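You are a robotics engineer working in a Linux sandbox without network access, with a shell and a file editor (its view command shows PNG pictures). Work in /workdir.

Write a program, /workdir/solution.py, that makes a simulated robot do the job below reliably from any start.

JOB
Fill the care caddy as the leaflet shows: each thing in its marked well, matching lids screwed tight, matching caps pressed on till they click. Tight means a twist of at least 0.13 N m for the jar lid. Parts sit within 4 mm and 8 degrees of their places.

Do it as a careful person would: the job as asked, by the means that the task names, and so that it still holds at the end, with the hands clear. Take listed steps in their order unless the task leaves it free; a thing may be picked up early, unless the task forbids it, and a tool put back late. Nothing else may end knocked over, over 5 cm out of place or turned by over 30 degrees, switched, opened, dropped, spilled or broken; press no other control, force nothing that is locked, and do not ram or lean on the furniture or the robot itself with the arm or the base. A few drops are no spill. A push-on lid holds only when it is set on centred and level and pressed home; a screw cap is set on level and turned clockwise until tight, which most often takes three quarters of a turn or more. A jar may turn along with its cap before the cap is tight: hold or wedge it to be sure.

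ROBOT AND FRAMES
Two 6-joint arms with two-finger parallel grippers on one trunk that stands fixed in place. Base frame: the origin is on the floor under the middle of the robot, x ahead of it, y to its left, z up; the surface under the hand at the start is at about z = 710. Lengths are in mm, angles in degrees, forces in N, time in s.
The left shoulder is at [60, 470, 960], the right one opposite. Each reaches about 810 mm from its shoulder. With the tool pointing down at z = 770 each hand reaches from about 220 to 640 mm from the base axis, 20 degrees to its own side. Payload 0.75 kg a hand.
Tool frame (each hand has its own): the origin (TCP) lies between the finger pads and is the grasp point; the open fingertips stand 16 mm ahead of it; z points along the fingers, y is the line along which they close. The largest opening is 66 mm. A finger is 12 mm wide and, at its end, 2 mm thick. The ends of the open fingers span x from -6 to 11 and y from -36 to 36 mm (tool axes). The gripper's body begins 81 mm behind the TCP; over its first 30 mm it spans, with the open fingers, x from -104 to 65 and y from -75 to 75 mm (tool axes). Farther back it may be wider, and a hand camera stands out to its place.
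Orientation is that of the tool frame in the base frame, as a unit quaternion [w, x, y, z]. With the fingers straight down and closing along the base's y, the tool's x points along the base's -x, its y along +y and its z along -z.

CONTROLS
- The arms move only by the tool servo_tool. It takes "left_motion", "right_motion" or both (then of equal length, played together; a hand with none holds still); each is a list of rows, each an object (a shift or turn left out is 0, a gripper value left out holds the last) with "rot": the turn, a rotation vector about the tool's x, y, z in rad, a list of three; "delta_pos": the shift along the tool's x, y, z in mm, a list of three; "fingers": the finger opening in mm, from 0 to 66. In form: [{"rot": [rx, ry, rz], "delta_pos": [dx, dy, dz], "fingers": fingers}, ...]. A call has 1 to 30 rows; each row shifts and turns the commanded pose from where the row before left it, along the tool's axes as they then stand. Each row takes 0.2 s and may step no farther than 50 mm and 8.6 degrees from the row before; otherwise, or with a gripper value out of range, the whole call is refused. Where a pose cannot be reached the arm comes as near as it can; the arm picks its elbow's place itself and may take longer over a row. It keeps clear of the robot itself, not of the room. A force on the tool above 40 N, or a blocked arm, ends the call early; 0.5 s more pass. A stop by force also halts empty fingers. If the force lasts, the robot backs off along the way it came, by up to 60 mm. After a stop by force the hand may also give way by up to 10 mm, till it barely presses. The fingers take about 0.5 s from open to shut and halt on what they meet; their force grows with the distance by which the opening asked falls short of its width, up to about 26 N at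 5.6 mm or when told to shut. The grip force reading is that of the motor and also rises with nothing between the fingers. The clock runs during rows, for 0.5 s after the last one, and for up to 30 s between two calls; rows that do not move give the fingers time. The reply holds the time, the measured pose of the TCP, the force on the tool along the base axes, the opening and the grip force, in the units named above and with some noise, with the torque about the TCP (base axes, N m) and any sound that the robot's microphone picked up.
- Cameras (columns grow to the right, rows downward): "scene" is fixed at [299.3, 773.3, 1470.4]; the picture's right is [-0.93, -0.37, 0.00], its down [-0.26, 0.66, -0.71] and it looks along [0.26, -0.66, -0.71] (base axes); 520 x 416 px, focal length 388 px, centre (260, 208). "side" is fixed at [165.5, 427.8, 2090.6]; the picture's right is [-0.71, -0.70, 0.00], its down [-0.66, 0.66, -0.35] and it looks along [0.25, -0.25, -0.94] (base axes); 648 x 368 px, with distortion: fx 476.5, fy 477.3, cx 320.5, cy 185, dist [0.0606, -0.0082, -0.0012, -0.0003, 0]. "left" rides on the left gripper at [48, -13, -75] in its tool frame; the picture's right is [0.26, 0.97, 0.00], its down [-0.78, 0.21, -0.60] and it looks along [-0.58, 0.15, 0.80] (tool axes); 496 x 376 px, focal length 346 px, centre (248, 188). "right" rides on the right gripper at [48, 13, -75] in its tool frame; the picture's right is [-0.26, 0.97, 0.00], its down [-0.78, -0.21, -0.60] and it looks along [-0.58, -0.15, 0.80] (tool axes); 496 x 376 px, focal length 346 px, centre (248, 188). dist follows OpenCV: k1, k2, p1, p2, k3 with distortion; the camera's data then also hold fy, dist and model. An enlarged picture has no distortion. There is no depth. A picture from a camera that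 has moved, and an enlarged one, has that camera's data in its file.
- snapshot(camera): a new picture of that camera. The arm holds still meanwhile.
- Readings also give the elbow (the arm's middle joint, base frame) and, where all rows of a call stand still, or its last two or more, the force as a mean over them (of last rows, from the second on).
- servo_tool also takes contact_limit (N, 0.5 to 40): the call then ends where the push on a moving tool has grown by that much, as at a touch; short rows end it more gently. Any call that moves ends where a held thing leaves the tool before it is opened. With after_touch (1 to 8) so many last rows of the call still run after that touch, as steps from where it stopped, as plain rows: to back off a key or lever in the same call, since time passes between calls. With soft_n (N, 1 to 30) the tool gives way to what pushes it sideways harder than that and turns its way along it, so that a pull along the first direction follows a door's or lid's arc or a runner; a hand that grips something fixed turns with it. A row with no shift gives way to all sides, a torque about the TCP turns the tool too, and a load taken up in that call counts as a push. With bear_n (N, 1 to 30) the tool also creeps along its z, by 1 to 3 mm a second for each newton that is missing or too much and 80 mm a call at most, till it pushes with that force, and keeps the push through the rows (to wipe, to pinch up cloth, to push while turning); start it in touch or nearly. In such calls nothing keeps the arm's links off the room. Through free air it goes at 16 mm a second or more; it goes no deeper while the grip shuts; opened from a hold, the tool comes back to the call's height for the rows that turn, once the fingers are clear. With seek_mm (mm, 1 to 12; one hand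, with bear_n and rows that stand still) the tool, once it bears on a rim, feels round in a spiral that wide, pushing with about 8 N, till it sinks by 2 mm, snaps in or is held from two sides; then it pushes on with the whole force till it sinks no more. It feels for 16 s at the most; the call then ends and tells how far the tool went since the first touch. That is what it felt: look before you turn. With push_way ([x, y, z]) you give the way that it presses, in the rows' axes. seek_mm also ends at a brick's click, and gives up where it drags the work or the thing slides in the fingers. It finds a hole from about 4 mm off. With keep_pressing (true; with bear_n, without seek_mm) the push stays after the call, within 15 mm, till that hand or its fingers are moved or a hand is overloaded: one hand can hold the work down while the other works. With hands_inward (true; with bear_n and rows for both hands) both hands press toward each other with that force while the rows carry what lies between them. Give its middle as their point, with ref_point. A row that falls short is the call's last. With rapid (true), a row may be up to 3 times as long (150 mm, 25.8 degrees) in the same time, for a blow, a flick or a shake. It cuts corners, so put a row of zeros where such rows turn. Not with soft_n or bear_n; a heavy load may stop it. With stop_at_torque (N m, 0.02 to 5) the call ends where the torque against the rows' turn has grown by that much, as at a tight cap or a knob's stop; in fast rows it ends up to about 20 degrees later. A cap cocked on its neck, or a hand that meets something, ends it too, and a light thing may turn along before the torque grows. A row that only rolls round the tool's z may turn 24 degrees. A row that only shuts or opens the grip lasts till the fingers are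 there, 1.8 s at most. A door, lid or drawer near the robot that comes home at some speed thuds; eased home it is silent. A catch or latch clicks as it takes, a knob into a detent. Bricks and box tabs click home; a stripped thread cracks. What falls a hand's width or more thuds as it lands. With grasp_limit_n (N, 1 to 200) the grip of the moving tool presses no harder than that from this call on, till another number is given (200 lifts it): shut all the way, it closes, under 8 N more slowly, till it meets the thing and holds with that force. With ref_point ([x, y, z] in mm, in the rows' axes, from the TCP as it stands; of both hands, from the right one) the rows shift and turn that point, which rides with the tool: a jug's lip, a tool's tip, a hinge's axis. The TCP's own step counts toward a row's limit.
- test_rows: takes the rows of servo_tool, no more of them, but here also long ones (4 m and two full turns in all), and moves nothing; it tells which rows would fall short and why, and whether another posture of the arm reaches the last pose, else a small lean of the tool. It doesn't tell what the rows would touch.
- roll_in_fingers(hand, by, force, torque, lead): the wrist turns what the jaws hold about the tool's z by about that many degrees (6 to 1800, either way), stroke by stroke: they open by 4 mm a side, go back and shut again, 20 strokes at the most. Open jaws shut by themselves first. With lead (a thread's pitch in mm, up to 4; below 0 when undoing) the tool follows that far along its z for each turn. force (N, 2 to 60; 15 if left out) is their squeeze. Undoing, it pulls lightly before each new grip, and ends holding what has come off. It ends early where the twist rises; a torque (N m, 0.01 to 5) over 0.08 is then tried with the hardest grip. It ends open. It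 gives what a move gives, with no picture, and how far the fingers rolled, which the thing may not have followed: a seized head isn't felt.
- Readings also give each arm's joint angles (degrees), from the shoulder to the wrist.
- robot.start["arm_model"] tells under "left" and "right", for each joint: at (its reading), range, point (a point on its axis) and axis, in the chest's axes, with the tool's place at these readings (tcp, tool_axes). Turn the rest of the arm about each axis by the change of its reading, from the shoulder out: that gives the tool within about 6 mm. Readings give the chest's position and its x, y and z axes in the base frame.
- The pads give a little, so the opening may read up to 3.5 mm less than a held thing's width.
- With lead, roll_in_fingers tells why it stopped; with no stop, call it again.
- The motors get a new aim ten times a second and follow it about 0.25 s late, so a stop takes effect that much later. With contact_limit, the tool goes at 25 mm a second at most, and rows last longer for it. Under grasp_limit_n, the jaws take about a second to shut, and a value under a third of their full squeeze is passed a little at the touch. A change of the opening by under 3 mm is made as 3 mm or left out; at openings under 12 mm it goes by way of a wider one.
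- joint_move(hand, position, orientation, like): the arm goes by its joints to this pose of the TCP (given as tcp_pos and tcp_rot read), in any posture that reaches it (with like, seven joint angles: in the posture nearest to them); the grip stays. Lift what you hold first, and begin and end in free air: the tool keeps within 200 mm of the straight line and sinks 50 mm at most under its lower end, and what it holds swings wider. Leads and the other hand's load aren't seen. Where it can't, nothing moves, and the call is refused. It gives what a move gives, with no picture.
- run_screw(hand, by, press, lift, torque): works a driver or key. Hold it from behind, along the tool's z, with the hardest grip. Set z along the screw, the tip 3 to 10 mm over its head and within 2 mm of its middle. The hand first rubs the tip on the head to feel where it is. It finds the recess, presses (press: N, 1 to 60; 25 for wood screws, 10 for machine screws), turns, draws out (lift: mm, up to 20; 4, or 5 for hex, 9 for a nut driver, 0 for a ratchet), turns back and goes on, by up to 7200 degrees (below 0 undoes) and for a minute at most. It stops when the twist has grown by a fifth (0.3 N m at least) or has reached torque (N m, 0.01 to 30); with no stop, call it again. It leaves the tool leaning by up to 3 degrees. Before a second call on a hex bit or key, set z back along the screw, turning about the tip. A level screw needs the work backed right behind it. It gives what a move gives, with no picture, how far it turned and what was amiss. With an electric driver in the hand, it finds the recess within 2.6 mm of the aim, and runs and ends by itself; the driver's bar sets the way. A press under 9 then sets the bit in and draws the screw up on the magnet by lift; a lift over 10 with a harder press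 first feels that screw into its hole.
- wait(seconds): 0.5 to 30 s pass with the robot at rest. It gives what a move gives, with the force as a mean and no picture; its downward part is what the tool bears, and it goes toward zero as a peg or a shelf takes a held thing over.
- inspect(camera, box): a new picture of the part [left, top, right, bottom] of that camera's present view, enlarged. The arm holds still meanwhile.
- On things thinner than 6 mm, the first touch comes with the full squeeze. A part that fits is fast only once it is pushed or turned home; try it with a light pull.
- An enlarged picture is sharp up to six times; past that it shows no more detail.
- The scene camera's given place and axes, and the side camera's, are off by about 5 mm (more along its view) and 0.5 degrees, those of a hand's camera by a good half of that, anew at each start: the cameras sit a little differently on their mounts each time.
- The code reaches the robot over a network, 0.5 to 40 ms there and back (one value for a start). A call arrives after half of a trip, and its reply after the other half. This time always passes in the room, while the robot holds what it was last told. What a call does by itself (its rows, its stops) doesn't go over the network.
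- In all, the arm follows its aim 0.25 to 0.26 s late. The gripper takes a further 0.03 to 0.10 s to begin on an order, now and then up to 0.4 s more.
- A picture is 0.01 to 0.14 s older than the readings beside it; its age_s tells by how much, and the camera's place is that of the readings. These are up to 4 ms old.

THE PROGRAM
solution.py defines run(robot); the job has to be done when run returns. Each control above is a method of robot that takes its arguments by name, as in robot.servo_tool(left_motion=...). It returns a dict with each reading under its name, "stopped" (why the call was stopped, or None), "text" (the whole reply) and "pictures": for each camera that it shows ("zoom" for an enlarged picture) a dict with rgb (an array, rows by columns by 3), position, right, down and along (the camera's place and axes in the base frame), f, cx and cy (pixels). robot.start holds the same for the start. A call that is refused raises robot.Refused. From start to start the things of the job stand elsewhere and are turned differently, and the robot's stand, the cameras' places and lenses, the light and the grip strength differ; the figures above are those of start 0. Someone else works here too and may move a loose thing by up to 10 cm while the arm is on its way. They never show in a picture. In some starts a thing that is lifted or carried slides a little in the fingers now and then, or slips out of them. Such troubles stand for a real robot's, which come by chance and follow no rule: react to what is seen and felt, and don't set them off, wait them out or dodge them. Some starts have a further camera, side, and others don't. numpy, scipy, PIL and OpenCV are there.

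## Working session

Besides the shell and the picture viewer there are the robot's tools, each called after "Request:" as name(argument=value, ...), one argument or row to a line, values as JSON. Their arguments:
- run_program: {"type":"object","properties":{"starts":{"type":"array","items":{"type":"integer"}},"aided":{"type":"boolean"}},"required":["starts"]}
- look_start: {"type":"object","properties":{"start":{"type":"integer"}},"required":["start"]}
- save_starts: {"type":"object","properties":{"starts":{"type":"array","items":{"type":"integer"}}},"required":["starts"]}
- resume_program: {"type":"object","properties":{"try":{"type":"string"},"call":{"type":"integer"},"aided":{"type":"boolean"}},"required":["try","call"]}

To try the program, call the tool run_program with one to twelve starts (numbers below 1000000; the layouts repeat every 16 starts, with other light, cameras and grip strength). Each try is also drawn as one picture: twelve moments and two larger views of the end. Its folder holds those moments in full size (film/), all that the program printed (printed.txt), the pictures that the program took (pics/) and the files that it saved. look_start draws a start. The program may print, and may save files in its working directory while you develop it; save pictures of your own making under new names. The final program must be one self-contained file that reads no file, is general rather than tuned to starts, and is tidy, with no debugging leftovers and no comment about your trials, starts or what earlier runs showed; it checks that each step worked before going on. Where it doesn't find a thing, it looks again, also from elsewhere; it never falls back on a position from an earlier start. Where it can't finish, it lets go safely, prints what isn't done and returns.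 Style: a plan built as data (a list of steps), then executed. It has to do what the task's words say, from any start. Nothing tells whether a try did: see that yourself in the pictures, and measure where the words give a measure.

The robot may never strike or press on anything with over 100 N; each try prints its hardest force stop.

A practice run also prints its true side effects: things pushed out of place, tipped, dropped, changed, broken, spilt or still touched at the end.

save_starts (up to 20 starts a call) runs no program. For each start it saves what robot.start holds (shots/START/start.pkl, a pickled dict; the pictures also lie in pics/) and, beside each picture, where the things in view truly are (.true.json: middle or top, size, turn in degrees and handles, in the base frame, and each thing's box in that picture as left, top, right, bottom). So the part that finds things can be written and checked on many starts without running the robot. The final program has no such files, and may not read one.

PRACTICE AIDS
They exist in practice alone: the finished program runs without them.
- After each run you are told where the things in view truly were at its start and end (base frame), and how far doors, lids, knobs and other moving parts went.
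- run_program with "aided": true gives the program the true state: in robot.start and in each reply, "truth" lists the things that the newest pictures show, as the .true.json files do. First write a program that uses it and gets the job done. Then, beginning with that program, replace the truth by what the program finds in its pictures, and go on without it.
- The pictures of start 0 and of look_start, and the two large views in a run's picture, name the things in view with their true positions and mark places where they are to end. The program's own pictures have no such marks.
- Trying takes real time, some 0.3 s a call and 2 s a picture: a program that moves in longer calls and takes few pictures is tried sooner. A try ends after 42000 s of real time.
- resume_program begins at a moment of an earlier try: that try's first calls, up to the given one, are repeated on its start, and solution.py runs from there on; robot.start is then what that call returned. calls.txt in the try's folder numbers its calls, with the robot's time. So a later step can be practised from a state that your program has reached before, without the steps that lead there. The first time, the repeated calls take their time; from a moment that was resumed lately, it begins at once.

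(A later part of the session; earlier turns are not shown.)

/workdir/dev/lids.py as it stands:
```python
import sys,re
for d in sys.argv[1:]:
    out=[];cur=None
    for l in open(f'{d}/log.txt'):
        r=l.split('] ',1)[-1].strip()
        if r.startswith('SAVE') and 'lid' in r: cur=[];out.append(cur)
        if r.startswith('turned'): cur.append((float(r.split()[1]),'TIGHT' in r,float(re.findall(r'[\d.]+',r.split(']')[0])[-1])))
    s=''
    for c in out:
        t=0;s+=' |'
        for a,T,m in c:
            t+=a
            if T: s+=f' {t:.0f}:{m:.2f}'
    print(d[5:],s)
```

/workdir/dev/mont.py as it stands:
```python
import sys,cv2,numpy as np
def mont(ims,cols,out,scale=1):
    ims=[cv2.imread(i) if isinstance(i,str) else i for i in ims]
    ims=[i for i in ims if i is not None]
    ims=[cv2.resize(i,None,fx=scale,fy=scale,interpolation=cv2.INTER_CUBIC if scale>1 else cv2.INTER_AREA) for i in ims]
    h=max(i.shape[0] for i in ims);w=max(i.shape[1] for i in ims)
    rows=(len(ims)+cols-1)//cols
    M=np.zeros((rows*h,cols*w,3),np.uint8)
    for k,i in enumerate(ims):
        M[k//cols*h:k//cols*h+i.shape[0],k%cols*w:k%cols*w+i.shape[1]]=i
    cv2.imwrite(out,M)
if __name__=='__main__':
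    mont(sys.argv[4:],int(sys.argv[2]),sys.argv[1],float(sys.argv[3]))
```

Request:
run_program(
  starts=[249,250,251,252,253,254,255,256],
)

```text
start 249: the program ran to its end; ended at 1956 s after 1443 calls; force stops 0; side effects: none; picture: runs/039_start249/film.png
truly, at the start (base frame, mm): care caddy middle [495.0, 136.0, 730.0], turned -88.0 degrees; cleaner bottle middle [490.0, 517.0, 763.0], turned 51.0 degrees; protector bottle middle [609.0, 387.0, 763.0], turned 108.0 degrees; freshener bottle middle [521.0, 642.0, 727.0], turned 180.0 degrees; paint dauber middle [600.0, -175.0, 755.0], turned -90.0 degrees; paint dauber middle [600.0, -65.0, 755.0], turned -90.0 degrees; paint dauber middle [600.0, -230.0, 755.0], turned -90.0 degrees; paint dauber middle [625.0, -114.0, 755.0], turned 24.0 degrees; soft sneaker brush middle [437.0, 380.0, 736.0], turned 0.0 degrees; medium sneaker brush middle [382.0, 502.0, 736.0], turned 88.0 degrees; stiff sneaker brush middle [312.0, 416.0, 723.0], turned 59.0 degrees; cream jar middle [534.0, -161.0, 738.0], turned -157.0 degrees; cream jar middle [538.0, -225.0, 738.0], turned -90.0 degrees; cream jar middle [538.0, -75.0, 738.0], turned -90.0 degrees; suede eraser middle [431.0, -164.0, 735.0], turned 58.0 degrees; spray cap middle [556.0, 507.0, 729.0], turned 163.0 degrees
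truly, at the end (base frame, mm): care caddy middle [497.0, 135.0, 730.0], turned -89.0 degrees; cleaner bottle middle [566.0, 264.0, 771.0], turned 14.0 degrees; protector bottle middle [567.0, 206.0, 771.0], turned 154.0 degrees; freshener bottle middle [567.0, 148.0, 771.0], turned 80.0 degrees; paint dauber middle [568.0, 98.0, 763.0], turned -8.0 degrees; paint dauber middle [569.0, 63.0, 763.0], turned -30.0 degrees; paint dauber middle [570.0, 27.0, 763.0], turned -116.0 degrees; paint dauber middle [570.0, -10.0, 763.0], turned 45.0 degrees; soft sneaker brush middle [505.0, 244.0, 744.0], turned -88.0 degrees; medium sneaker brush middle [507.0, 136.0, 744.0], turned -89.0 degrees; stiff sneaker brush middle [509.0, 30.0, 745.0], turned -90.0 degrees; cream jar middle [443.0, 256.0, 746.0], turned -92.0 degrees; cream jar middle [444.0, 182.0, 746.0], turned -2.0 degrees; cream jar middle [446.0, 108.0, 746.0], turned -92.0 degrees; suede eraser middle [448.0, 23.0, 743.0], turned 92.0 degrees; spray cap middle [566.0, 264.0, 811.0], turned 145.0 degrees
teal lid: there is no place to set it down
teal lid: there is no place to set it down
teal lid: there is no place to set it down
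teal lid: there is no place to set it down
teal lid: there is no place to set it down
teal lid: there is no place to set it down
The caddy is filled.

start 250: the program ran to its end; ended at 1544 s after 1165 calls; force stops 0; side effects: none; picture: runs/039_start250/film.png
truly, at the start (base frame, mm): care caddy middle [514.0, 0.0, 730.0], turned -90.0 degrees; cleaner bottle middle [594.0, 300.0, 763.0], turned -90.0 degrees; protector bottle middle [607.0, 248.0, 763.0], turned -97.0 degrees; freshener bottle middle [594.0, 370.0, 763.0], turned -90.0 degrees; paint dauber middle [600.0, -325.0, 755.0], turned -90.0 degrees; paint dauber middle [588.0, -219.0, 755.0], turned 122.0 degrees; paint dauber middle [600.0, -380.0, 755.0], turned -90.0 degrees; paint dauber middle [600.0, -270.0, 755.0], turned -90.0 degrees; soft sneaker brush middle [441.0, 211.0, 736.0], turned -176.0 degrees; medium sneaker brush middle [448.0, 470.0, 730.0], turned -42.0 degrees; stiff sneaker brush middle [455.0, 350.0, 736.0], turned -51.0 degrees; cream jar middle [538.0, -300.0, 738.0], turned -90.0 degrees; cream jar middle [538.0, -375.0, 738.0], turned -90.0 degrees; cream jar middle [538.0, -225.0, 738.0], turned -90.0 degrees; suede eraser middle [436.0, -311.0, 735.0], turned -2.0 degrees; spray cap middle [527.0, 370.0, 729.0], turned -90.0 degrees
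truly, at the end (base frame, mm): care caddy middle [516.0, 0.0, 730.0], turned -90.0 degrees; cleaner bottle middle [586.0, 128.0, 771.0], turned -70.0 degrees; protector bottle middle [587.0, 69.0, 771.0], turned -130.0 degrees; freshener bottle middle [586.0, 11.0, 771.0], turned -31.0 degrees; paint dauber middle [585.0, -38.0, 763.0], turned -60.0 degrees; paint dauber middle [585.0, -74.0, 763.0], turned 155.0 degrees; paint dauber middle [585.0, -110.0, 763.0], turned -53.0 degrees; paint dauber middle [584.0, -146.0, 763.0], turned -62.0 degrees; soft sneaker brush middle [526.0, 109.0, 744.0], turned 90.0 degrees; medium sneaker brush middle [525.0, -1.0, 744.0], turned 90.0 degrees; stiff sneaker brush middle [525.0, -107.0, 744.0], turned -90.0 degrees; cream jar middle [464.0, 122.0, 746.0], turned 87.0 degrees; cream jar middle [464.0, 48.0, 746.0], turned -93.0 degrees; cream jar middle [464.0, -25.0, 746.0], turned -3.0 degrees; suede eraser middle [464.0, -111.0, 743.0], turned 90.0 degrees; spray cap middle [586.0, 128.0, 811.0], turned -103.0 degrees
The caddy is filled.

start 251: the program ran to its end; ended at 1643 s after 1246 calls; force stops 0; side effects: none; picture: runs/039_start251/film.png
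truly, at the start (base frame, mm): care caddy middle [514.0, 50.0, 730.0], turned -90.0 degrees; cleaner bottle middle [525.0, 479.0, 757.0], turned -159.0 degrees; protector bottle middle [594.0, 280.0, 763.0], turned -90.0 degrees; freshener bottle middle [594.0, 420.0, 763.0], turned -90.0 degrees; paint dauber middle [543.0, -191.0, 755.0], turned -51.0 degrees; paint dauber middle [588.0, -258.0, 755.0], turned -177.0 degrees; paint dauber middle [600.0, -330.0, 755.0], turned -90.0 degrees; paint dauber middle [600.0, -220.0, 755.0], turned -90.0 degrees; soft sneaker brush middle [410.0, 280.0, 736.0], turned -41.0 degrees; medium sneaker brush middle [409.0, 533.0, 730.0], turned 10.0 degrees; stiff sneaker brush middle [320.0, 403.0, 723.0], turned -105.0 degrees; cream jar middle [538.0, -250.0, 738.0], turned -90.0 degrees; cream jar middle [538.0, -325.0, 738.0], turned -90.0 degrees; cream jar middle [492.0, -179.0, 738.0], turned -1.0 degrees; suede eraser middle [415.0, -454.0, 729.0], turned 141.0 degrees; spray cap middle [621.0, 359.0, 729.0], turned -84.0 degrees
truly, at the end (base frame, mm): care caddy middle [516.0, 49.0, 730.0], turned -90.0 degrees; cleaner bottle middle [588.0, 176.0, 771.0], turned 171.0 degrees; protector bottle middle [588.0, 118.0, 771.0], turned -80.0 degrees; freshener bottle middle [587.0, 60.0, 771.0], turned -149.0 degrees; paint dauber middle [586.0, 11.0, 763.0], turned 30.0 degrees; paint dauber middle [587.0, -25.0, 763.0], turned -177.0 degrees; paint dauber middle [586.0, -61.0, 763.0], turned -61.0 degrees; paint dauber middle [586.0, -97.0, 763.0], turned -78.0 degrees; soft sneaker brush middle [527.0, 156.0, 744.0], turned -90.0 degrees; medium sneaker brush middle [526.0, 48.0, 744.0], turned 90.0 degrees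; stiff sneaker brush middle [524.0, -58.0, 744.0], turned 90.0 degrees; cream jar middle [465.0, 172.0, 746.0], turned -3.0 degrees; cream jar middle [465.0, 97.0, 746.0], turned -3.0 degrees; cream jar middle [464.0, 24.0, 746.0], turned 87.0 degrees; suede eraser middle [464.0, -62.0, 743.0], turned -91.0 degrees; spray cap middle [588.0, 176.0, 811.0], turned -113.0 degrees
stiff brush: the stiff brush is not where it was
The caddy is filled.

start 252: the program ran to its end; ended at 1599 s after 1242 calls; force stops 0; side effects: none; picture: runs/039_start252/film.png
truly, at the start (base frame, mm): care caddy middle [514.0, 0.0, 730.0], turned -90.0 degrees; cleaner bottle middle [594.0, 300.0, 763.0], turned -90.0 degrees; protector bottle middle [607.0, 209.0, 763.0], turned 4.0 degrees; freshener bottle middle [468.0, 363.0, 763.0], turned 56.0 degrees; paint dauber middle [600.0, -325.0, 755.0], turned -90.0 degrees; paint dauber middle [549.0, -239.0, 755.0], turned -30.0 degrees; paint dauber middle [600.0, -380.0, 755.0], turned -90.0 degrees; paint dauber middle [600.0, -270.0, 755.0], turned -90.0 degrees; soft sneaker brush middle [437.0, 230.0, 736.0], turned 0.0 degrees; medium sneaker brush middle [300.0, 289.0, 730.0], turned -28.0 degrees; stiff sneaker brush middle [390.0, 454.0, 730.0], turned 176.0 degrees; cream jar middle [538.0, -300.0, 738.0], turned -90.0 degrees; cream jar middle [538.0, -375.0, 738.0], turned -90.0 degrees; cream jar middle [269.0, -113.0, 732.0], turned 130.0 degrees; suede eraser middle [378.0, -399.0, 735.0], turned -70.0 degrees; spray cap middle [534.0, 348.0, 729.0], turned 52.0 degrees
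truly, at the end (base frame, mm): care caddy middle [522.0, 16.0, 730.0], turned -92.0 degrees; cleaner bottle middle [596.0, 141.0, 771.0], turned -101.0 degrees; protector bottle middle [594.0, 83.0, 771.0], turned 22.0 degrees; freshener bottle middle [592.0, 25.0, 771.0], turned -180.0 degrees; paint dauber middle [592.0, -25.0, 763.0], turned -41.0 degrees; paint dauber middle [590.0, -60.0, 763.0], turned -14.0 degrees; paint dauber middle [589.0, -96.0, 763.0], turned -58.0 degrees; paint dauber middle [588.0, -132.0, 763.0], turned -74.0 degrees; soft sneaker brush middle [534.0, 122.0, 744.0], turned -91.0 degrees; medium sneaker brush middle [532.0, 15.0, 744.0], turned 89.0 degrees; stiff sneaker brush middle [529.0, -92.0, 744.0], turned 88.0 degrees; cream jar middle [473.0, 138.0, 746.0], turned -3.0 degrees; cream jar middle [471.0, 65.0, 746.0], turned -93.0 degrees; cream jar middle [470.0, -9.0, 746.0], turned 85.0 degrees; suede eraser middle [467.0, -96.0, 743.0], turned 88.0 degrees; spray cap middle [596.0, 141.0, 811.0], turned 33.0 degrees
yellow lid: it does not sit in its place
The caddy is filled.

start 253: the program ran to its end; ended at 1670 s after 1252 calls; force stops 0; side effects: none; picture: runs/039_start253/film.png
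truly, at the start (base frame, mm): care caddy middle [564.0, 50.0, 730.0], turned -90.0 degrees; cleaner bottle middle [644.0, 350.0, 763.0], turned -90.0 degrees; protector bottle middle [673.0, 300.0, 763.0], turned 167.0 degrees; freshener bottle middle [644.0, 420.0, 763.0], turned -90.0 degrees; paint dauber middle [650.0, -275.0, 755.0], turned -90.0 degrees; paint dauber middle [659.0, -172.0, 755.0], turned -138.0 degrees; paint dauber middle [650.0, -330.0, 755.0], turned -90.0 degrees; paint dauber middle [591.0, -179.0, 755.0], turned -73.0 degrees; soft sneaker brush middle [456.0, 268.0, 736.0], turned -165.0 degrees; medium sneaker brush middle [449.0, 409.0, 736.0], turned 4.0 degrees; stiff sneaker brush middle [434.0, 501.0, 723.0], turned -11.0 degrees; cream jar middle [588.0, -250.0, 738.0], turned -90.0 degrees; cream jar middle [557.0, -347.0, 738.0], turned -159.0 degrees; cream jar middle [410.0, 5.0, 737.0], turned -41.0 degrees; suede eraser middle [407.0, -235.0, 733.0], turned 168.0 degrees; spray cap middle [411.0, 213.0, 727.0], turned -15.0 degrees
truly, at the end (base frame, mm): care caddy middle [526.0, 43.0, 730.0], turned -97.0 degrees; cleaner bottle middle [612.0, 161.0, 771.0], turned -106.0 degrees; protector bottle middle [604.0, 104.0, 771.0], turned 148.0 degrees; freshener bottle middle [598.0, 46.0, 771.0], turned -79.0 degrees; paint dauber middle [590.0, -2.0, 763.0], turned -40.0 degrees; paint dauber middle [587.0, -39.0, 763.0], turned -117.0 degrees; paint dauber middle [582.0, -74.0, 763.0], turned -72.0 degrees; paint dauber middle [577.0, -110.0, 763.0], turned -71.0 degrees; soft sneaker brush middle [549.0, 149.0, 744.0], turned 83.0 degrees; medium sneaker brush middle [536.0, 41.0, 744.0], turned 83.0 degrees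; stiff sneaker brush middle [521.0, -64.0, 744.0], turned -96.0 degrees; cream jar middle [490.0, 171.0, 746.0], turned 80.0 degrees; cream jar middle [480.0, 97.0, 746.0], turned -100.0 degrees; cream jar middle [471.0, 24.0, 746.0], turned 170.0 degrees; suede eraser middle [460.0, -62.0, 743.0], turned -97.0 degrees; spray cap middle [612.0, 161.0, 811.0], turned 131.0 degrees
The caddy is filled.

start 254: the program ran to its end; ended at 1681 s after 1313 calls; force stops 0; side effects: none; picture: runs/039_start254/film.png
truly, at the start (base frame, mm): care caddy middle [514.0, 50.0, 730.0], turned -90.0 degrees; cleaner bottle middle [594.0, 350.0, 763.0], turned -90.0 degrees; protector bottle middle [594.0, 280.0, 763.0], turned -90.0 degrees; freshener bottle middle [594.0, 420.0, 763.0], turned -90.0 degrees; paint dauber middle [531.0, -199.0, 755.0], turned 159.0 degrees; paint dauber middle [589.0, -263.0, 755.0], turned -65.0 degrees; paint dauber middle [555.0, -147.0, 755.0], turned -25.0 degrees; paint dauber middle [600.0, -220.0, 755.0], turned -90.0 degrees; soft sneaker brush middle [437.0, 280.0, 736.0], turned 0.0 degrees; medium sneaker brush middle [439.0, 358.0, 736.0], turned 143.0 degrees; stiff sneaker brush middle [332.0, 318.0, 730.0], turned 101.0 degrees; cream jar middle [538.0, -250.0, 738.0], turned -90.0 degrees; cream jar middle [538.0, -325.0, 738.0], turned -90.0 degrees; cream jar middle [319.0, -53.0, 732.0], turned -102.0 degrees; suede eraser middle [358.0, -336.0, 734.0], turned 31.0 degrees; spray cap middle [543.0, 403.0, 729.0], turned -89.0 degrees
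truly, at the end (base frame, mm): care caddy middle [517.0, 51.0, 730.0], turned -91.0 degrees; cleaner bottle middle [587.0, 178.0, 771.0], turned -113.0 degrees; protector bottle middle [588.0, 120.0, 771.0], turned -83.0 degrees; freshener bottle middle [587.0, 62.0, 771.0], turned -102.0 degrees; paint dauber middle [587.0, 12.0, 763.0], turned 103.0 degrees; paint dauber middle [586.0, -24.0, 763.0], turned -60.0 degrees; paint dauber middle [585.0, -60.0, 763.0], turned -24.0 degrees; paint dauber middle [586.0, -96.0, 763.0], turned -61.0 degrees; soft sneaker brush middle [527.0, 159.0, 744.0], turned -90.0 degrees; medium sneaker brush middle [526.0, 50.0, 744.0], turned -90.0 degrees; stiff sneaker brush middle [525.0, -58.0, 744.0], turned 89.0 degrees; cream jar middle [466.0, 173.0, 746.0], turned 176.0 degrees; cream jar middle [465.0, 99.0, 746.0], turned -4.0 degrees; cream jar middle [464.0, 25.0, 746.0], turned 86.0 degrees; suede eraser middle [464.0, -60.0, 743.0], turned -91.0 degrees; spray cap middle [587.0, 178.0, 811.0], turned -151.0 degrees
yellow jar: the yellow jar is not where it was
The caddy is filled.

start 255: the program ran to its end; ended at 1520 s after 1166 calls; force stops 0; side effects: none; picture: runs/039_start255/film.png
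truly, at the start (base frame, mm): care caddy middle [459.0, -94.0, 730.0], turned 4.0 degrees; cleaner bottle middle [520.0, 316.0, 763.0], turned 96.0 degrees; protector bottle middle [578.0, 150.0, 763.0], turned -7.0 degrees; freshener bottle middle [466.0, 429.0, 727.0], turned 180.0 degrees; paint dauber middle [600.0, -375.0, 755.0], turned -90.0 degrees; paint dauber middle [582.0, -241.0, 755.0], turned -176.0 degrees; paint dauber middle [600.0, -430.0, 755.0], turned -90.0 degrees; paint dauber middle [587.0, -301.0, 755.0], turned 58.0 degrees; soft sneaker brush middle [437.0, 180.0, 736.0], turned 0.0 degrees; medium sneaker brush middle [364.0, 333.0, 736.0], turned -146.0 degrees; stiff sneaker brush middle [337.0, 264.0, 733.0], turned 5.0 degrees; cream jar middle [531.0, -334.0, 738.0], turned 166.0 degrees; cream jar middle [538.0, -425.0, 738.0], turned -90.0 degrees; cream jar middle [538.0, -275.0, 738.0], turned -90.0 degrees; suede eraser middle [392.0, -483.0, 732.0], turned -62.0 degrees; spray cap middle [594.0, 307.0, 729.0], turned -83.0 degrees
truly, at the end (base frame, mm): care caddy middle [460.0, -93.0, 730.0], turned 3.0 degrees; cleaner bottle middle [329.0, -29.0, 771.0], turned 53.0 degrees; protector bottle middle [387.0, -26.0, 771.0], turned -52.0 degrees; freshener bottle middle [445.0, -24.0, 771.0], turned 84.0 degrees; paint dauber middle [495.0, -21.0, 763.0], turned -38.0 degrees; paint dauber middle [531.0, -19.0, 763.0], turned -160.0 degrees; paint dauber middle [566.0, -17.0, 763.0], turned -42.0 degrees; paint dauber middle [603.0, -15.0, 763.0], turned 126.0 degrees; soft sneaker brush middle [353.0, -90.0, 744.0], turned -177.0 degrees; medium sneaker brush middle [460.0, -84.0, 744.0], turned 3.0 degrees; stiff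 sneaker brush middle [567.0, -78.0, 744.0], turned -177.0 degrees; cream jar middle [341.0, -151.0, 746.0], turned 90.0 degrees; cream jar middle [415.0, -147.0, 746.0], turned -90.0 degrees; cream jar middle [489.0, -143.0, 746.0], turned -90.0 degrees; suede eraser middle [575.0, -138.0, 743.0], turned 3.0 degrees; spray cap middle [329.0, -29.0, 811.0], turned -112.0 degrees
The caddy is filled.

start 256: the program ran to its end; ended at 1598 s after 1233 calls; force stops 0; side effects: none; picture: runs/039_start256/film.png
truly, at the start (base frame, mm): care caddy middle [514.0, 50.0, 730.0], turned -90.0 degrees; cleaner bottle middle [594.0, 350.0, 763.0], turned -90.0 degrees; protector bottle middle [620.0, 262.0, 763.0], turned -124.0 degrees; freshener bottle middle [532.0, 365.0, 763.0], turned -152.0 degrees; paint dauber middle [600.0, -275.0, 755.0], turned -90.0 degrees; paint dauber middle [607.0, -181.0, 755.0], turned -156.0 degrees; paint dauber middle [600.0, -330.0, 755.0], turned -90.0 degrees; paint dauber middle [509.0, -378.0, 749.0], turned -8.0 degrees; soft sneaker brush middle [437.0, 252.0, 736.0], turned -3.0 degrees; medium sneaker brush middle [298.0, 307.0, 730.0], turned 123.0 degrees; stiff sneaker brush middle [393.0, 456.0, 736.0], turned -81.0 degrees; cream jar middle [538.0, -250.0, 738.0], turned -90.0 degrees; cream jar middle [538.0, -325.0, 738.0], turned -90.0 degrees; cream jar middle [270.0, -138.0, 732.0], turned -57.0 degrees; suede eraser middle [349.0, -260.0, 733.0], turned -147.0 degrees; spray cap middle [526.0, 441.0, 729.0], turned -143.0 degrees
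truly, at the end (base frame, mm): care caddy middle [516.0, 50.0, 730.0], turned -90.0 degrees; cleaner bottle middle [587.0, 177.0, 771.0], turned -108.0 degrees; protector bottle middle [586.0, 119.0, 771.0], turned -132.0 degrees; freshener bottle middle [587.0, 62.0, 771.0], turned -160.0 degrees; paint dauber middle [586.0, 12.0, 763.0], turned -6.0 degrees; paint dauber middle [586.0, -25.0, 763.0], turned -139.0 degrees; paint dauber middle [586.0, -61.0, 763.0], turned -63.0 degrees; paint dauber middle [585.0, -97.0, 763.0], turned 58.0 degrees; soft sneaker brush middle [526.0, 157.0, 744.0], turned -90.0 degrees; medium sneaker brush middle [526.0, 50.0, 744.0], turned -90.0 degrees; stiff sneaker brush middle [525.0, -57.0, 744.0], turned -90.0 degrees; cream jar middle [465.0, 172.0, 746.0], turned -3.0 degrees; cream jar middle [464.0, 99.0, 746.0], turned 86.0 degrees; cream jar middle [464.0, 25.0, 746.0], turned 177.0 degrees; suede eraser middle [463.0, -61.0, 743.0], turned -91.0 degrees; spray cap middle [587.0, 177.0, 811.0], turned -170.0 degrees
The caddy is filled.
```

```bash
cd /workdir; python3 dev/lids.py runs/039_*; for r in runs/039_*; do echo $r $(grep -c "snap" $r/log.txt) $(grep -c thud $r/log.txt); done; python3 dev/st.py runs/039_* | cut -c1-170
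```

```text
039_start249  | 547:0.66 552:0.53 | | 561:0.69 575:0.65 | 542:0.69 547:0.83
039_start250  | 557:0.54 565:0.72 | 551:0.58 562:0.59 | 550:0.66 566:0.55
039_start251  | 546:0.55 566:0.76 | 563:0.65 579:0.52 | 563:0.59 572:0.53
039_start252  | 546:0.65 566:0.52 | 552:0.59 558:0.51 | 565:0.59 565:0.00 571:0.68 574:0.66
039_start253  | 552:0.54 557:0.57 | 544:0.95 547:0.71 | 544:0.85 550:0.51
039_start254  | 563:0.40 578:0.51 | 544:0.69 550:0.62 | 552:0.61 564:0.63
039_start255  | 546:0.75 554:0.87 | 544:0.71 548:0.69 | 547:0.58 557:0.57
039_start256  | 546:0.82 553:0.69 | 561:0.73 564:0.67 | 548:0.57 551:0.59
runs/039_start249 3 0
runs/039_start250 3 0
runs/039_start251 3 0
runs/039_start252 3 0
runs/039_start253 3 0
runs/039_start254 3 0
runs/039_start255 3 0
runs/039_start256 3 0
== runs/039_start249
[447 652] teal lid right 0.01 | grip 0.76 foot [ 1.9 0.56 -3.01] turn [ 0.07 -10.73 0.03] w 36.0
[447 652] teal lid right 0.01 | TROUBLE teal lid there is no place to set it down
[471 684] teal lid right 0.01 | TROUBLE teal lid there is no place to set it down
[500 724] teal lid right 0.0 | grip 0.76 foot [ 1.99 0.53 -3.06] turn [ 0.08 -10.54 0.03] w 36.9
[500 724] teal lid right 0.0 | TROUBLE teal lid there is no place to set it down
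[524 756] teal lid right 0.0 | TROUBLE teal lid there is no place to set it down
[553 795] teal lid right 0.0 | grip 0.76 foot [ 2.04 0.5 -3.06] turn [ 0.1 -10.36 0.05] w 36.9
[553 795] teal lid right 0.0 | TROUBLE teal lid there is no place to set it down
[577 829] teal lid right 0.0 | TROUBLE teal lid there is no place to set it down
== runs/039_start250
[208 319] teal jar right -30.0 | grip 0.44 foot [-1.37 0.04 2.42] turn [-0.24 -0.05 -0.59] w 39.1
[1002 1375] green cap left 15.01 | stuck off [-0.95 -0.27 9.48] rot [ 0.26 0.31 -0.04] F [-14.8 10.4 5.8]
== runs/039_start251
[723 1047] stiff brush left -40.01 | check stiff brush 0.22 [0.25 0.81] [1.65 5.34 1.58] [-0. 0.03 4.11]
[728 1062] stiff brush right 60.02 | check stiff brush 0.02 [0.03 0.7 ] [-0.3 -0.88 -0.69] [-0.01 0.02 0.25]
[728 1062] stiff brush right 60.02 | TROUBLE stiff brush the stiff brush is not where it was
[868 1258] black dauber right 34.98 | stuck off [ 0.37 -0.75 18.91] rot [-0.07 0.2 -0.17] F [3.1 2.2 9.6]
== runs/039_start252
[554 847] yellow lid right 5.0 | at grasp [-2.08 0.26 -4.02] -1.7
[562 858] yellow lid right 5.0 | STOPPED servo_tool stopped in row 10 (right hand): the held thing left the tool; the commanded pose is now the measured one
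[567 863] yellow lid right 5.0 | caddy True 25 [224. 200. 0.82] [519.56 15.53 -91.6 ]
[567 863] yellow lid right 5.0 | in place yellow lid 0.17 [0.31 0.29] [-0.05 -0.22 2.5 ] 0.04
[567 863] yellow lid right 5.0 | TROUBLE yellow lid it does not sit in its place
[867 1210] red dauber right 19.99 | stuck off [ 0.27 1.7 20.41] rot [ 0.34 -0.19 0.28] F [ 7.2 5.4 11.2]
[871 1212] red dauber right 19.99 | grip 0.57 foot [-3.26 -0.11 1.17] turn [ 0.08 -3.15 0.03] w 21.2
[970 1313] protector bottle left 25.03 | grip 0.65 foot [-1.87 0.12 1.79] turn [-0.03 -0.03 0.02] w 32.0
== runs/039_start253
[302 452] teal jar left 5.04 | at grasp [-1.05 2.64 -2.81] 0.7
[512 747] teal lid left 0.0 | stuck off [ 0.65 -0.19 9.69] rot [-0.1 -0.1 0.16] F [ 2.9 -0.3 11.9]
[809 1188] stiff brush right -45.0 | check stiff brush 0.23 [0.33 0.51] [1.65 0.55 0.26] [0.04 0. 1.92]
[1087 1484] freshener bottle left 34.99 | grip 0.51 foot [-2.25 -0.04 2.2 ] turn [-0.1 -0. 0.06] w 31.7
== runs/039_start254
[255 371] teal jar left 5.0 | stuck off [-0.62 0.47 11.43] rot [ 0.34 0.12 -0.14] F [ 0.9 -0.8 2.8]
[277 394] yellow jar left 10.0 | check yellow jar 0.1 [0.21 0.17] [-11.52 -43.39 -0.74] [-0. 0. 1.65]
[277 394] yellow jar left 10.0 | TROUBLE yellow jar the yellow jar is not where it was
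[552 818] teal lid right -35.0 | at grasp [-2.32 -0.23 -2.63] 1.5
[610 893] yellow lid right 15.0 | at grasp [-0.88 2.05 -4.71] -0.3
[692 1018] yellow lid right 15.0 | at grasp [ 1.4 0.23 -4.41] -0.2
[816 1165] stiff brush right 20.0 | grip 0.66 foot [-0.73 -1.14 7.66] turn [ 0.44 -2.11 -1.15] w 25.8
[1093 1459] freshener bottle left 25.0 | grip 0.58 foot [-2.29 -0.5 2.36] turn [ 0.49 -0.02 -0.23] w 31.4
[1147 1517] green cap left 10.0 | stuck off [-0.06 0.39 8.6 ] rot [0.12 0.39 0.13] F [-5. 2.8 10.4]
[1168 1533] green cap left 10.0 | stuck off [-0.14 0.35 8.57] rot [0.04 0.3 0.19] F [-9.2 4.6 8.2]
== runs/039_start255
[691 990] suede eraser right 9.55 | grip 0.64 foot [ 0.05 -0.64 2.81] turn [ 1.2 0.75 -1.34] w 20.2
[750 1052] black dauber right 25.01 | caddy None 3 [63 34] [464.38 -92.25 3.12]
[1001 1336] green cap left 10.0 | stuck off [-0.43 -1.34 8.35] rot [-0.09 -0.14 -0.13] F [ 1. -1.6 7.9]
== runs/039_start256
[459 708] teal lid right -34.99 | at grasp [-0.63 0.43 -3.8 ] -2.4
[600 925] yellow lid right 15.0 | at grasp [-0.54 0.92 -3.59] 1.2
[618 944] soft brush left 5.0 | check soft brush 0.58 [0.68 0.78] [68.61 7.32 0.21] [-0.03 -0.02 0.07]
[799 1155] white dauber right 40.01 | grip 0.58 foot [ 5.96 -0.19 2.99] turn [ 0.24 1.94 -0.13] w 21.1
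[1166 1527] pink cap left 24.99 | stuck off [0.19 0.01 9.27] rot [0.09 0.07 0.21] F [11.4 -9.2 9.8]
```

```bash
cd /workdir; awk '/SAVE .* teal lid/{c++} c==1' runs/039_start249/log.txt | grep -v "  in \[\|travel\|sink" | cut -c1-190 | head -90
```

```text
[430 623] SAVE 430 teal lid
[430 623] hop teal lid right lean 0.01 open 58.0 [280.   0. 710.] 7.64
[434 637]    caddy None 0 [0 0] [492.58 138.59 -88.5 ]
[434 637] check teal lid 0.66 [0.69 0.94] [ 1.86 -0.89 -0.07] [ 0.    0.01 -0.34]
[439 642] at grasp [ 0.88  0.32 -0.29] 2.9
[441 644] closed 36.0 38 32.9 [ 1.19 -0.52 -0.59]
[443 645] grip 0.57 foot [ 0.02 -0.92 -0.7 ] turn [0.25 0.   0.08] w 36.0
[447 652]    held [0.75 0.76 0.76 0.76]
[447 652] grip 0.76 foot [ 1.9   0.56 -3.01] turn [  0.07 -10.73   0.03] w 36.0
[447 652]    caddy None 0 [0 0] [492.58 138.59 -88.5 ]
[447 652] TROUBLE teal lid there is no place to set it down
[453 662]    held [0.84 0.7  0.69 0.67]
[453 662] grip 0.7 foot [-0.03  0.08  0.1 ] turn [0.08 0.21 0.03] w 36.0
[453 662]    caddy True 0 [97.   80.    0.54] [492.54 138.78 -88.53]
[471 684] TROUBLE teal lid there is no place to set it down
[478 692]    caddy None 0 [0 0] [492.54 138.78 -88.53]
[481 696]    caddy True 0 [510.   426.     0.59] [492.71 138.77 -88.45]
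[484 699]    caddy True 0 [419.   346.     0.28] [492.65 138.74 -88.46]
[484 699] find teal lid 0.64 [ 347.87 -213.04  717.1 ] [ 0. -0.  1.]
[484 699] hop teal lid right lean 0.0 open 58.0 [280.   0. 710.] 7.62
[487 709]    caddy None 0 [0 0] [492.65 138.74 -88.46]
[487 709] check teal lid 0.64 [0.67 0.94] [ 2.1  -0.46 -0.01] [0.   0.01 0.16]
[492 714] at grasp [ 0.74 -1.2   0.28] 3.7
[494 717] closed 36.9 38 32.8 [ 1.18 -0.82  0.29]
[496 718] grip 0.57 foot [-0.6  -0.86 -1.  ] turn [ 0.24 -0.    0.07] w 36.9
[500 724]    held [0.75 0.76 0.65 0.65]
[500 724] grip 0.76 foot [ 1.99  0.53 -3.06] turn [  0.08 -10.54   0.03] w 36.9
[500 724]    caddy None 0 [0 0] [492.65 138.74 -88.46]
[500 724] TROUBLE teal lid there is no place to set it down
[506 734]    held [0.83 0.69 0.66 0.61]
[506 734] grip 0.69 foot [-0.03  0.07  0.15] turn [0.09 0.24 0.02] w 36.6
[506 734]    caddy True 0 [104.    81.     1.64] [492.73 139.07 -88.49]
[524 756] TROUBLE teal lid there is no place to set it down
[531 764]    caddy None 0 [0 0] [492.73 139.07 -88.49]
[534 767]    caddy True 0 [473.   406.     2.28] [492.65 138.84 -88.49]
[537 771]    caddy True 0 [408.   341.     0.12] [492.62 138.86 -88.49]
[537 771] find teal lid 0.68 [ 346.77 -215.84  717.09] [ 0. -0.  1.]
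[537 771] hop teal lid right lean 0.0 open 58.0 [280.   0. 710.] 7.62
[540 780]    caddy None 0 [0 0] [492.62 138.86 -88.49]
[540 780] check teal lid 0.64 [0.67 0.93] [ 1.71  0.18 -0.1 ] [ 0.    0.01 -0.  ]
[545 786] at grasp [1.64 0.96 0.51] 3.5
[547 788] closed 36.9 38 33.0 [2.34 1.36 0.52]
[549 789] grip 0.55 foot [-0.59 -0.81 -0.82] turn [ 0.27 -0.    0.02] w 36.9
[553 795]    held [0.76 0.76 0.75 0.67]
[553 795] grip 0.76 foot [ 2.04  0.5  -3.06] turn [  0.1  -10.36   0.05] w 36.9
[553 795]    caddy None 0 [0 0] [492.62 138.86 -88.49]
[553 795] TROUBLE teal lid there is no place to set it down
[559 806]    held [0.88 0.73 0.7  0.72]
[559 806] grip 0.74 foot [ 0.03 -0.01  0.03] turn [0.14 0.27 0.03] w 36.9
[559 806]    caddy True 0 [99.  80.   2.7] [492.82 139.28 -88.52]
[577 829] TROUBLE teal lid there is no place to set it down
[577 829] SAVE 577 yellow lid
[584 837]    caddy None 0 [0 0] [492.82 139.28 -88.52]
[587 840]    caddy True 0 [499.  417.    0.8] [492.83 139.13 -88.5 ]
[590 844]    caddy True 0 [403.   331.     0.32] [492.79 139.08 -88.51]
[590 844] find teal lid 0.78 [ 344.02 -216.09  717.03] [ 0. -0.  1.]
[590 844] hop yellow lid right lean -0.0 open 58.0 [280.   0. 710.] 7.63
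[593 854]    caddy None 0 [0 0] [492.79 139.08 -88.51]
[593 854] check yellow lid 0.82 [0.86 0.91] [-1.4   0.02  0.57] [ 0.   -0.01 -0.2 ]
[598 859] at grasp [0.78 0.09 0.89] 3.4
[600 862] closed 36.9 38 32.7 [1.49 0.16 1.2 ]
[602 862] grip 0.8 foot [ 0.05 -0.04 -0.33] turn [ 0.06 -0.    0.  ] w 36.9
[606 870]    held [0.94 0.79 0.78 0.74]
[606 870] grip 0.79 foot [ 0.06 -0.01 -0.13] turn [ 0.05 -0.16  0.01] w 36.9
[606 870]    caddy None 0 [0 0] [492.79 139.08 -88.51]
[612 875]    set down off [-0.    1.97  1.23] rot [ 0.41 -0.06  0.19] F [-0.2  0.2  9.2] M [-0.01  0.18 -0.01] lag [-0.03  1.43  0.38 -0.08  0.29  0.16] w 36.9
[617 880]    caddy True 0 [57.   42.    0.35] [492.81 139.23 -88.52]
[617 880] check yellow lid 0.82 [0.86 0.93] [0.29 0.32 0.75] [ 0.01 -0.01 -0.26]
[617 880] hop yellow lid left lean 5.0 open 58.0 None 2.1
[621 892]    caddy None 0 [0 0] [492.81 139.23 -88.52]
[621 892] check yellow lid 0.76 [0.84 0.85] [-0.14 -0.35  0.65] [-0.02 -0.01 -0.22]
[627 898] at grasp [ 0.21  0.21 -0.82] 3.8
[629 901] closed 36.6 38 33.5 [ 1.05 -1.5  -0.6 ]
[631 902] grip 0.75 foot [-1.26 -0.13 -0.36] turn [ 0.08 -0.   -0.01] w 36.6
[635 911]    held [0.74 0.61 0.61 0.57]
[635 911] grip 0.61 foot [-0.07  0.13  0.23] turn [-0.1  -0.06  0.01] w 36.6
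[635 911]    caddy True 0 [272.   254.     1.91] [492.71 139.3  -88.58]
[642 916]    lowered off [-0.31 -0.22  5.64] rot [-0.08  0.01 -0.09] F [-0.2  0.5  8.1] M [ 0.06  0.3  -0.02] lag [ 0.31  1.01  0.34 -0.21 -0.37  0.08] w 36.6
[644 930] turned 244.71 of 245 M [-0.11  0.04  0.19] F [-11.3  10.3   8.6] off [ 0.17 -0.55 -2.23] 36.6
[649 935]    caddy True 0 [165.   150.     0.57] [492.52 138.61 -88.63]
[649 935] in place yellow lid 0.53 [0.58 0.89] [-0.02  0.15  3.67] 0.18
[649 935]    open jar 0.07
[649 935] stroke left 0.0 245
[653 947]    caddy True 0 [539.   511.     6.36] [492.63 139.05 -88.57]
[653 947] in place yellow lid 0.63 [0.67 0.91] [0.1  0.1  3.26] 0.16
[653 947]    open jar 0.17
[660 954] at grasp [-0.48  0.57 -2.13] 1.2
[662 956] closed 36.9 38 33.1 [-0.02  0.25 -2.02]
[664 967] turned 244.26 of 245 M [-0.03  0.16  0.18] F [-4.3  4.8  4.6] off [-0.3  -0.29 -2.47] 36.9
[669 972]    caddy True 0 [163.   158.     0.39] [492.72 138.88 -88.59]
```

```bash
cd /workdir; d=runs/039_start249/d; python3 dev/mont.py v/a.png 3 1.3 $d/0434_check.jpg $d/0443_grip.jpg $d/0447_grip.jpg $d/0453_grip.jpg $d/0602_grip.jpg $d/0606_grip.jpg; cat dev/off.py dev/hooks.py
```

```text
import sys,pickle,time,json,glob,os
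sys.path.insert(0,'/workdir/dev')
from sol import *
from mont import mont
np.set_printoptions(precision=2, suppress=True, linewidth=170)
class Fake:
    def __init__(s,start): s.start=start
def load(n):
    run=f'011_start{n}' if n<8 else f'012_start{n}'
    start,log,state=pickle.load(open(f'/workdir/runs/{run}/log.pkl','rb'))
    r=Fake(start);arms=[Arm(r,'left'),Arm(r,'right')];views=[];cal=Calibration(arms);cal.state=state
    for side,q,w,pic,tag in log:
        a=arms[side=='right'];a.q=q;a.width=w;views.append(View(pic,a));views[-1].tag=tag
    for a in arms: cal.balance(a,[v for v in views if v.arm is a and v.tag=='cal'])
    for v in views: v.develop()
    return r,arms,cal,views
def truth(n):
    out={}
    for f in sorted(glob.glob(f'/workdir/shots/{n}/pics/*.true.json')):
        for t in json.load(open(f))['things']:
            out[(t['name'],tuple(t.get('centre',t.get('top'))))]=t
    return list(out.values())
_r=None
def stored(f):
    """world, thing, view, record of a pickled overlay"""
    global _r
    _r=_r or Fake(pickle.load(open('/workdir/shots/0/start.pkl','rb')));arms=[Arm(_r,'left'),Arm(_r,'right')];cal=Calibration(arms)
    d=pickle.load(open(f,'rb'));cal.state=d['state'];a=arms[d['side']=='right'];a.q=d['q'];a.width=d['width'];a.given_mount=d['given'];a.gain=d.get('gain',np.ones(3));a.grip=d['grip']
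    w=World(cal);w.mat=d['mat']
    for k,T in d['things'].items(): w.things[k].T=T
    return w,w.things[d['name']],View(dict(rgb=d['rgb'],f=d['f'],cx=d['centre'][0]+.5,cy=d['centre'][1]+.5),a),d
def survey(run):
    """arms, calibration and the first views of a run, from its saved pictures"""
    global _r
    from PIL import Image
    _r=_r or Fake(pickle.load(open('/workdir/shots/0/start.pkl','rb')));arms=[Arm(_r,'left'),Arm(_r,'right')];cal=Calibration(arms)
    d=pickle.load(open(min(glob.glob(f'{run}/state*.pkl'),key=lambda f:int(f.split('state')[-1][:-4])),'rb'))
    for a,x in zip(arms,d['arms']): a.given_mount=x[2]
    lines=open(f'{run}/log.txt').read().split('] find ')[0].splitlines()
    n=sum(' caddy ' in l for l in lines)
    files=sorted((f for f in glob.glob(f'{run}/pics/*.json') if not f.endswith('true.json') and '/000_' not in f),key=lambda f:int(os.path.basename(f).split('_')[0]))
    last=[l for l in lines if ' caddy ' in l][-1]; place=np.array([float(x) for x in last.split('[')[-1].strip(' ]').split()])
    recs=[]
    for f in files[:n]:
        p=json.load(open(f));p['rgb']=np.array(Image.open(f[:-4]+'png').convert('RGB'));a=arms['right' in os.path.basename(f)]
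        recs.append((a,a.joints_for(camera_pose(p)@inverse(a.given_mount))[0],p))
    cal.state=np.r_[d['state'][:30],place];views=[]
    for a,q,p in recs: a.q=q;a.width=66;views.append(View(p,a))
    for a in arms:
        mine=[v for v in views if v.arm is a]
        for k,v in enumerate(mine): v.tag='cal' if k<(9 if a.side=='left' else 8) else 'wide'
        cal.balance(a,[v for v in mine if v.tag=='cal'])
    for v in views: v.develop()
    return arms,cal,views,d
def state(run,call):
    """world and arms of a saved state"""
    global _r
    _r=_r or Fake(pickle.load(open('/workdir/shots/0/start.pkl','rb')));arms=[Arm(_r,'left'),Arm(_r,'right')];cal=Calibration(arms)
    d=pickle.load(open(f'/workdir/runs/{run}/state{call}.pkl','rb'));cal.state=d['state'];w=World(cal);w.mat=d['mat']
    for k,(T,done) in d['things'].items(): t=w.things[k];t.T=T;t.done=t.placed=done
    return w,arms
def plan_map(w,out,marks=()):
    r=Relief(w.furniture()+w.solids());h=np.clip((r.maps[0].astype(float)-10)*1.8,0,255).astype(np.uint8)
    im=cv2.applyColorMap(h,cv2.COLORMAP_TURBO)
    for p in marks: cv2.circle(im,(int(p[0]),int(p[1])+800),4,(255,255,255),-1)
    cv2.imwrite(out,im[200:1600,100:800].transpose(1,0,2)[::-1,::-1])
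def views_at(run,pkl,count):
    """world, thing, the last count views up to a stored overlay"""
    from PIL import Image
    w,t,v,d=stored(f'{run}/d/{pkl}.pkl');n=int(pkl[:4]);a=v.arm;views=[]
    fs=sorted((f for f in glob.glob(f'{run}/pics/*.json') if '/000_' not in f and 'true' not in f),key=lambda f:int(os.path.basename(f).split('_')[0]))
    fs=list(zip([int(l.split()[0]) for l in open(f'{run}/calls.txt') if 'snapshot' in l],fs))
    for k,f in [x for x in fs if x[0]<=n][-count:]:
        p=json.load(open(f));p['rgb']=np.array(Image.open(f[:-4]+'png').convert('RGB'));e=a.errors;a.errors=np.zeros(15);a.q=a.joints_for(camera_pose(p)@inverse(a.given_mount))[0];a.errors=e;views.append(View(p,a))
    return w,t,views,d
def overlay(w,t,T,v,size=300,span=90):
    m=apply(T,t.shape.middle); c=v.project(m); r=span/2*v.f/norm(m-v.eye)
    M=np.array([[2*r/size,0,c[0]-r],[0,2*r/size,c[1]-r]])
    im=cv2.warpAffine(np.ascontiguousarray(v.rgb[...,::-1]),M,(size,size),flags=cv2.INTER_CUBIC|cv2.WARP_INVERSE_MAP)
    for q in w.outline(t,T,v)[2]: cv2.circle(im,tuple(np.int32(np.round((q-c+r)*size/2/r))),1,(0,255,255),-1)
    return im
import pickle, time, os
np.set_printoptions(precision=2, suppress=True, linewidth=200, legacy='1.25')
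class Spy:
    """counts calls, keeps the last truth"""
    def __init__(s, robot, n=0): s.r=robot; s.start=robot.start; s.Refused=robot.Refused; s.n=n; s.truth=None; s.t=0
    def __getattr__(s, name):
        def call(**kw):
            rep=getattr(s.r,name)(**kw); s.n+=1
            s.t=rep.get('time_s',s.t)
            if rep.get('truth'): s.truth=rep['truth']
            if rep.get('stopped'): log('STOPPED',name,rep['stopped'])
            for l in rep['text'].splitlines():
                if l.startswith('heard'): log('SOUND',l,rep.get('heard'))
            return rep
        return call
SPY=None
def log(*a):
    with open('log.txt','a') as f: print(f'[{SPY.n if SPY else 0} {SPY.t if SPY else 0:.0f}]',*[round(float(x),2) if isinstance(x,(float,np.floating)) else np.array(x) if isinstance(x,tuple) else x for x in a],file=f)
def trace(tag,arm,target,*a):
    T=arm.tool@arm.grip
    log('  ',tag,'off',(T-target)[:3,3],'rot',np.degrees(rot_vector(T[:3,:3]@target[:3,:3].T)),'F',arm.force,'M',arm.moment,'lag',arm.lag,'w',arm.width,*a)
def draw(world,thing,T,view,tag):
    if SPY is None: return
    _,_,px,_=world.outline(thing,T,view); im=np.ascontiguousarray(view.rgb[...,::-1]).copy()
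    for p in px: cv2.circle(im,np.int32(np.round(p)),0,(0,255,255),-1)
    cv2.putText(im,f'{SPY.n} {thing.name} {tag}',(4,14),0,.5,(255,255,255))
    os.makedirs('d',exist_ok=True); cv2.imwrite(f'd/{SPY.n:04d}_{tag}.jpg',im,[1,90])
    pickle.dump(dict(name=thing.name,T=T,tag=tag,side=view.arm.side,q=view.q,width=view.width,rgb=view.raw,f=view.f,centre=view.centre,state=world.calibration.state,
        given=view.arm.given_mount,gain=view.arm.gain,things={k:t.T for k,t in world.things.items()},mat=world.mat,truth=SPY.truth,grip=view.arm.grip),open(f'd/{SPY.n:04d}_{tag}.pkl','wb'))
def save(job,tag=''):
    c=job.calibration
    pickle.dump(dict(state=c.state,P=c.P,mat=job.world.mat,things={k:(t.T,t.done) for k,t in job.world.things.items()},
        arms=[(a.gain,a.lag,a.given_mount,a.load and a.load.name,a.grip,a.reply) for a in job.arms]),open(f'state{SPY.n}.pkl','wb'))
    log('SAVE',SPY.n,tag)
def begin(robot,resume=None):
    """resume=(try,call)"""
    global SPY
    SPY=Spy(robot,resume[1] if resume else 0)
    if not resume: return Job(SPY)
    d=pickle.load(open(f'/workdir/runs/{resume[0]}/state{resume[1]}.pkl','rb'))
    SPY.start=pickle.load(open('/workdir/shots/0/start.pkl','rb')); job=Job(SPY)
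    job.caddy_lost=False;job.drawn=True;job.calibration.state=d['state'];job.calibration.P=d['P'];job.world.mat=d['mat']
    for k,(T,done) in d['things'].items(): job.world.things[k].T=T;job.world.things[k].done=job.world.things[k].placed=done
    for a,(cast,lag,mount,load,grip,reply) in zip(job.arms,d['arms']):
        a.gain,a.lag,a.given_mount,a.load,a.grip=(cast if len(cast)==3 else np.ones(3)),lag,mount,load and job.world.things[load],grip
        a.read(robot.start if a.side+'_tcp_pos' in robot.start else reply)
    return job
```

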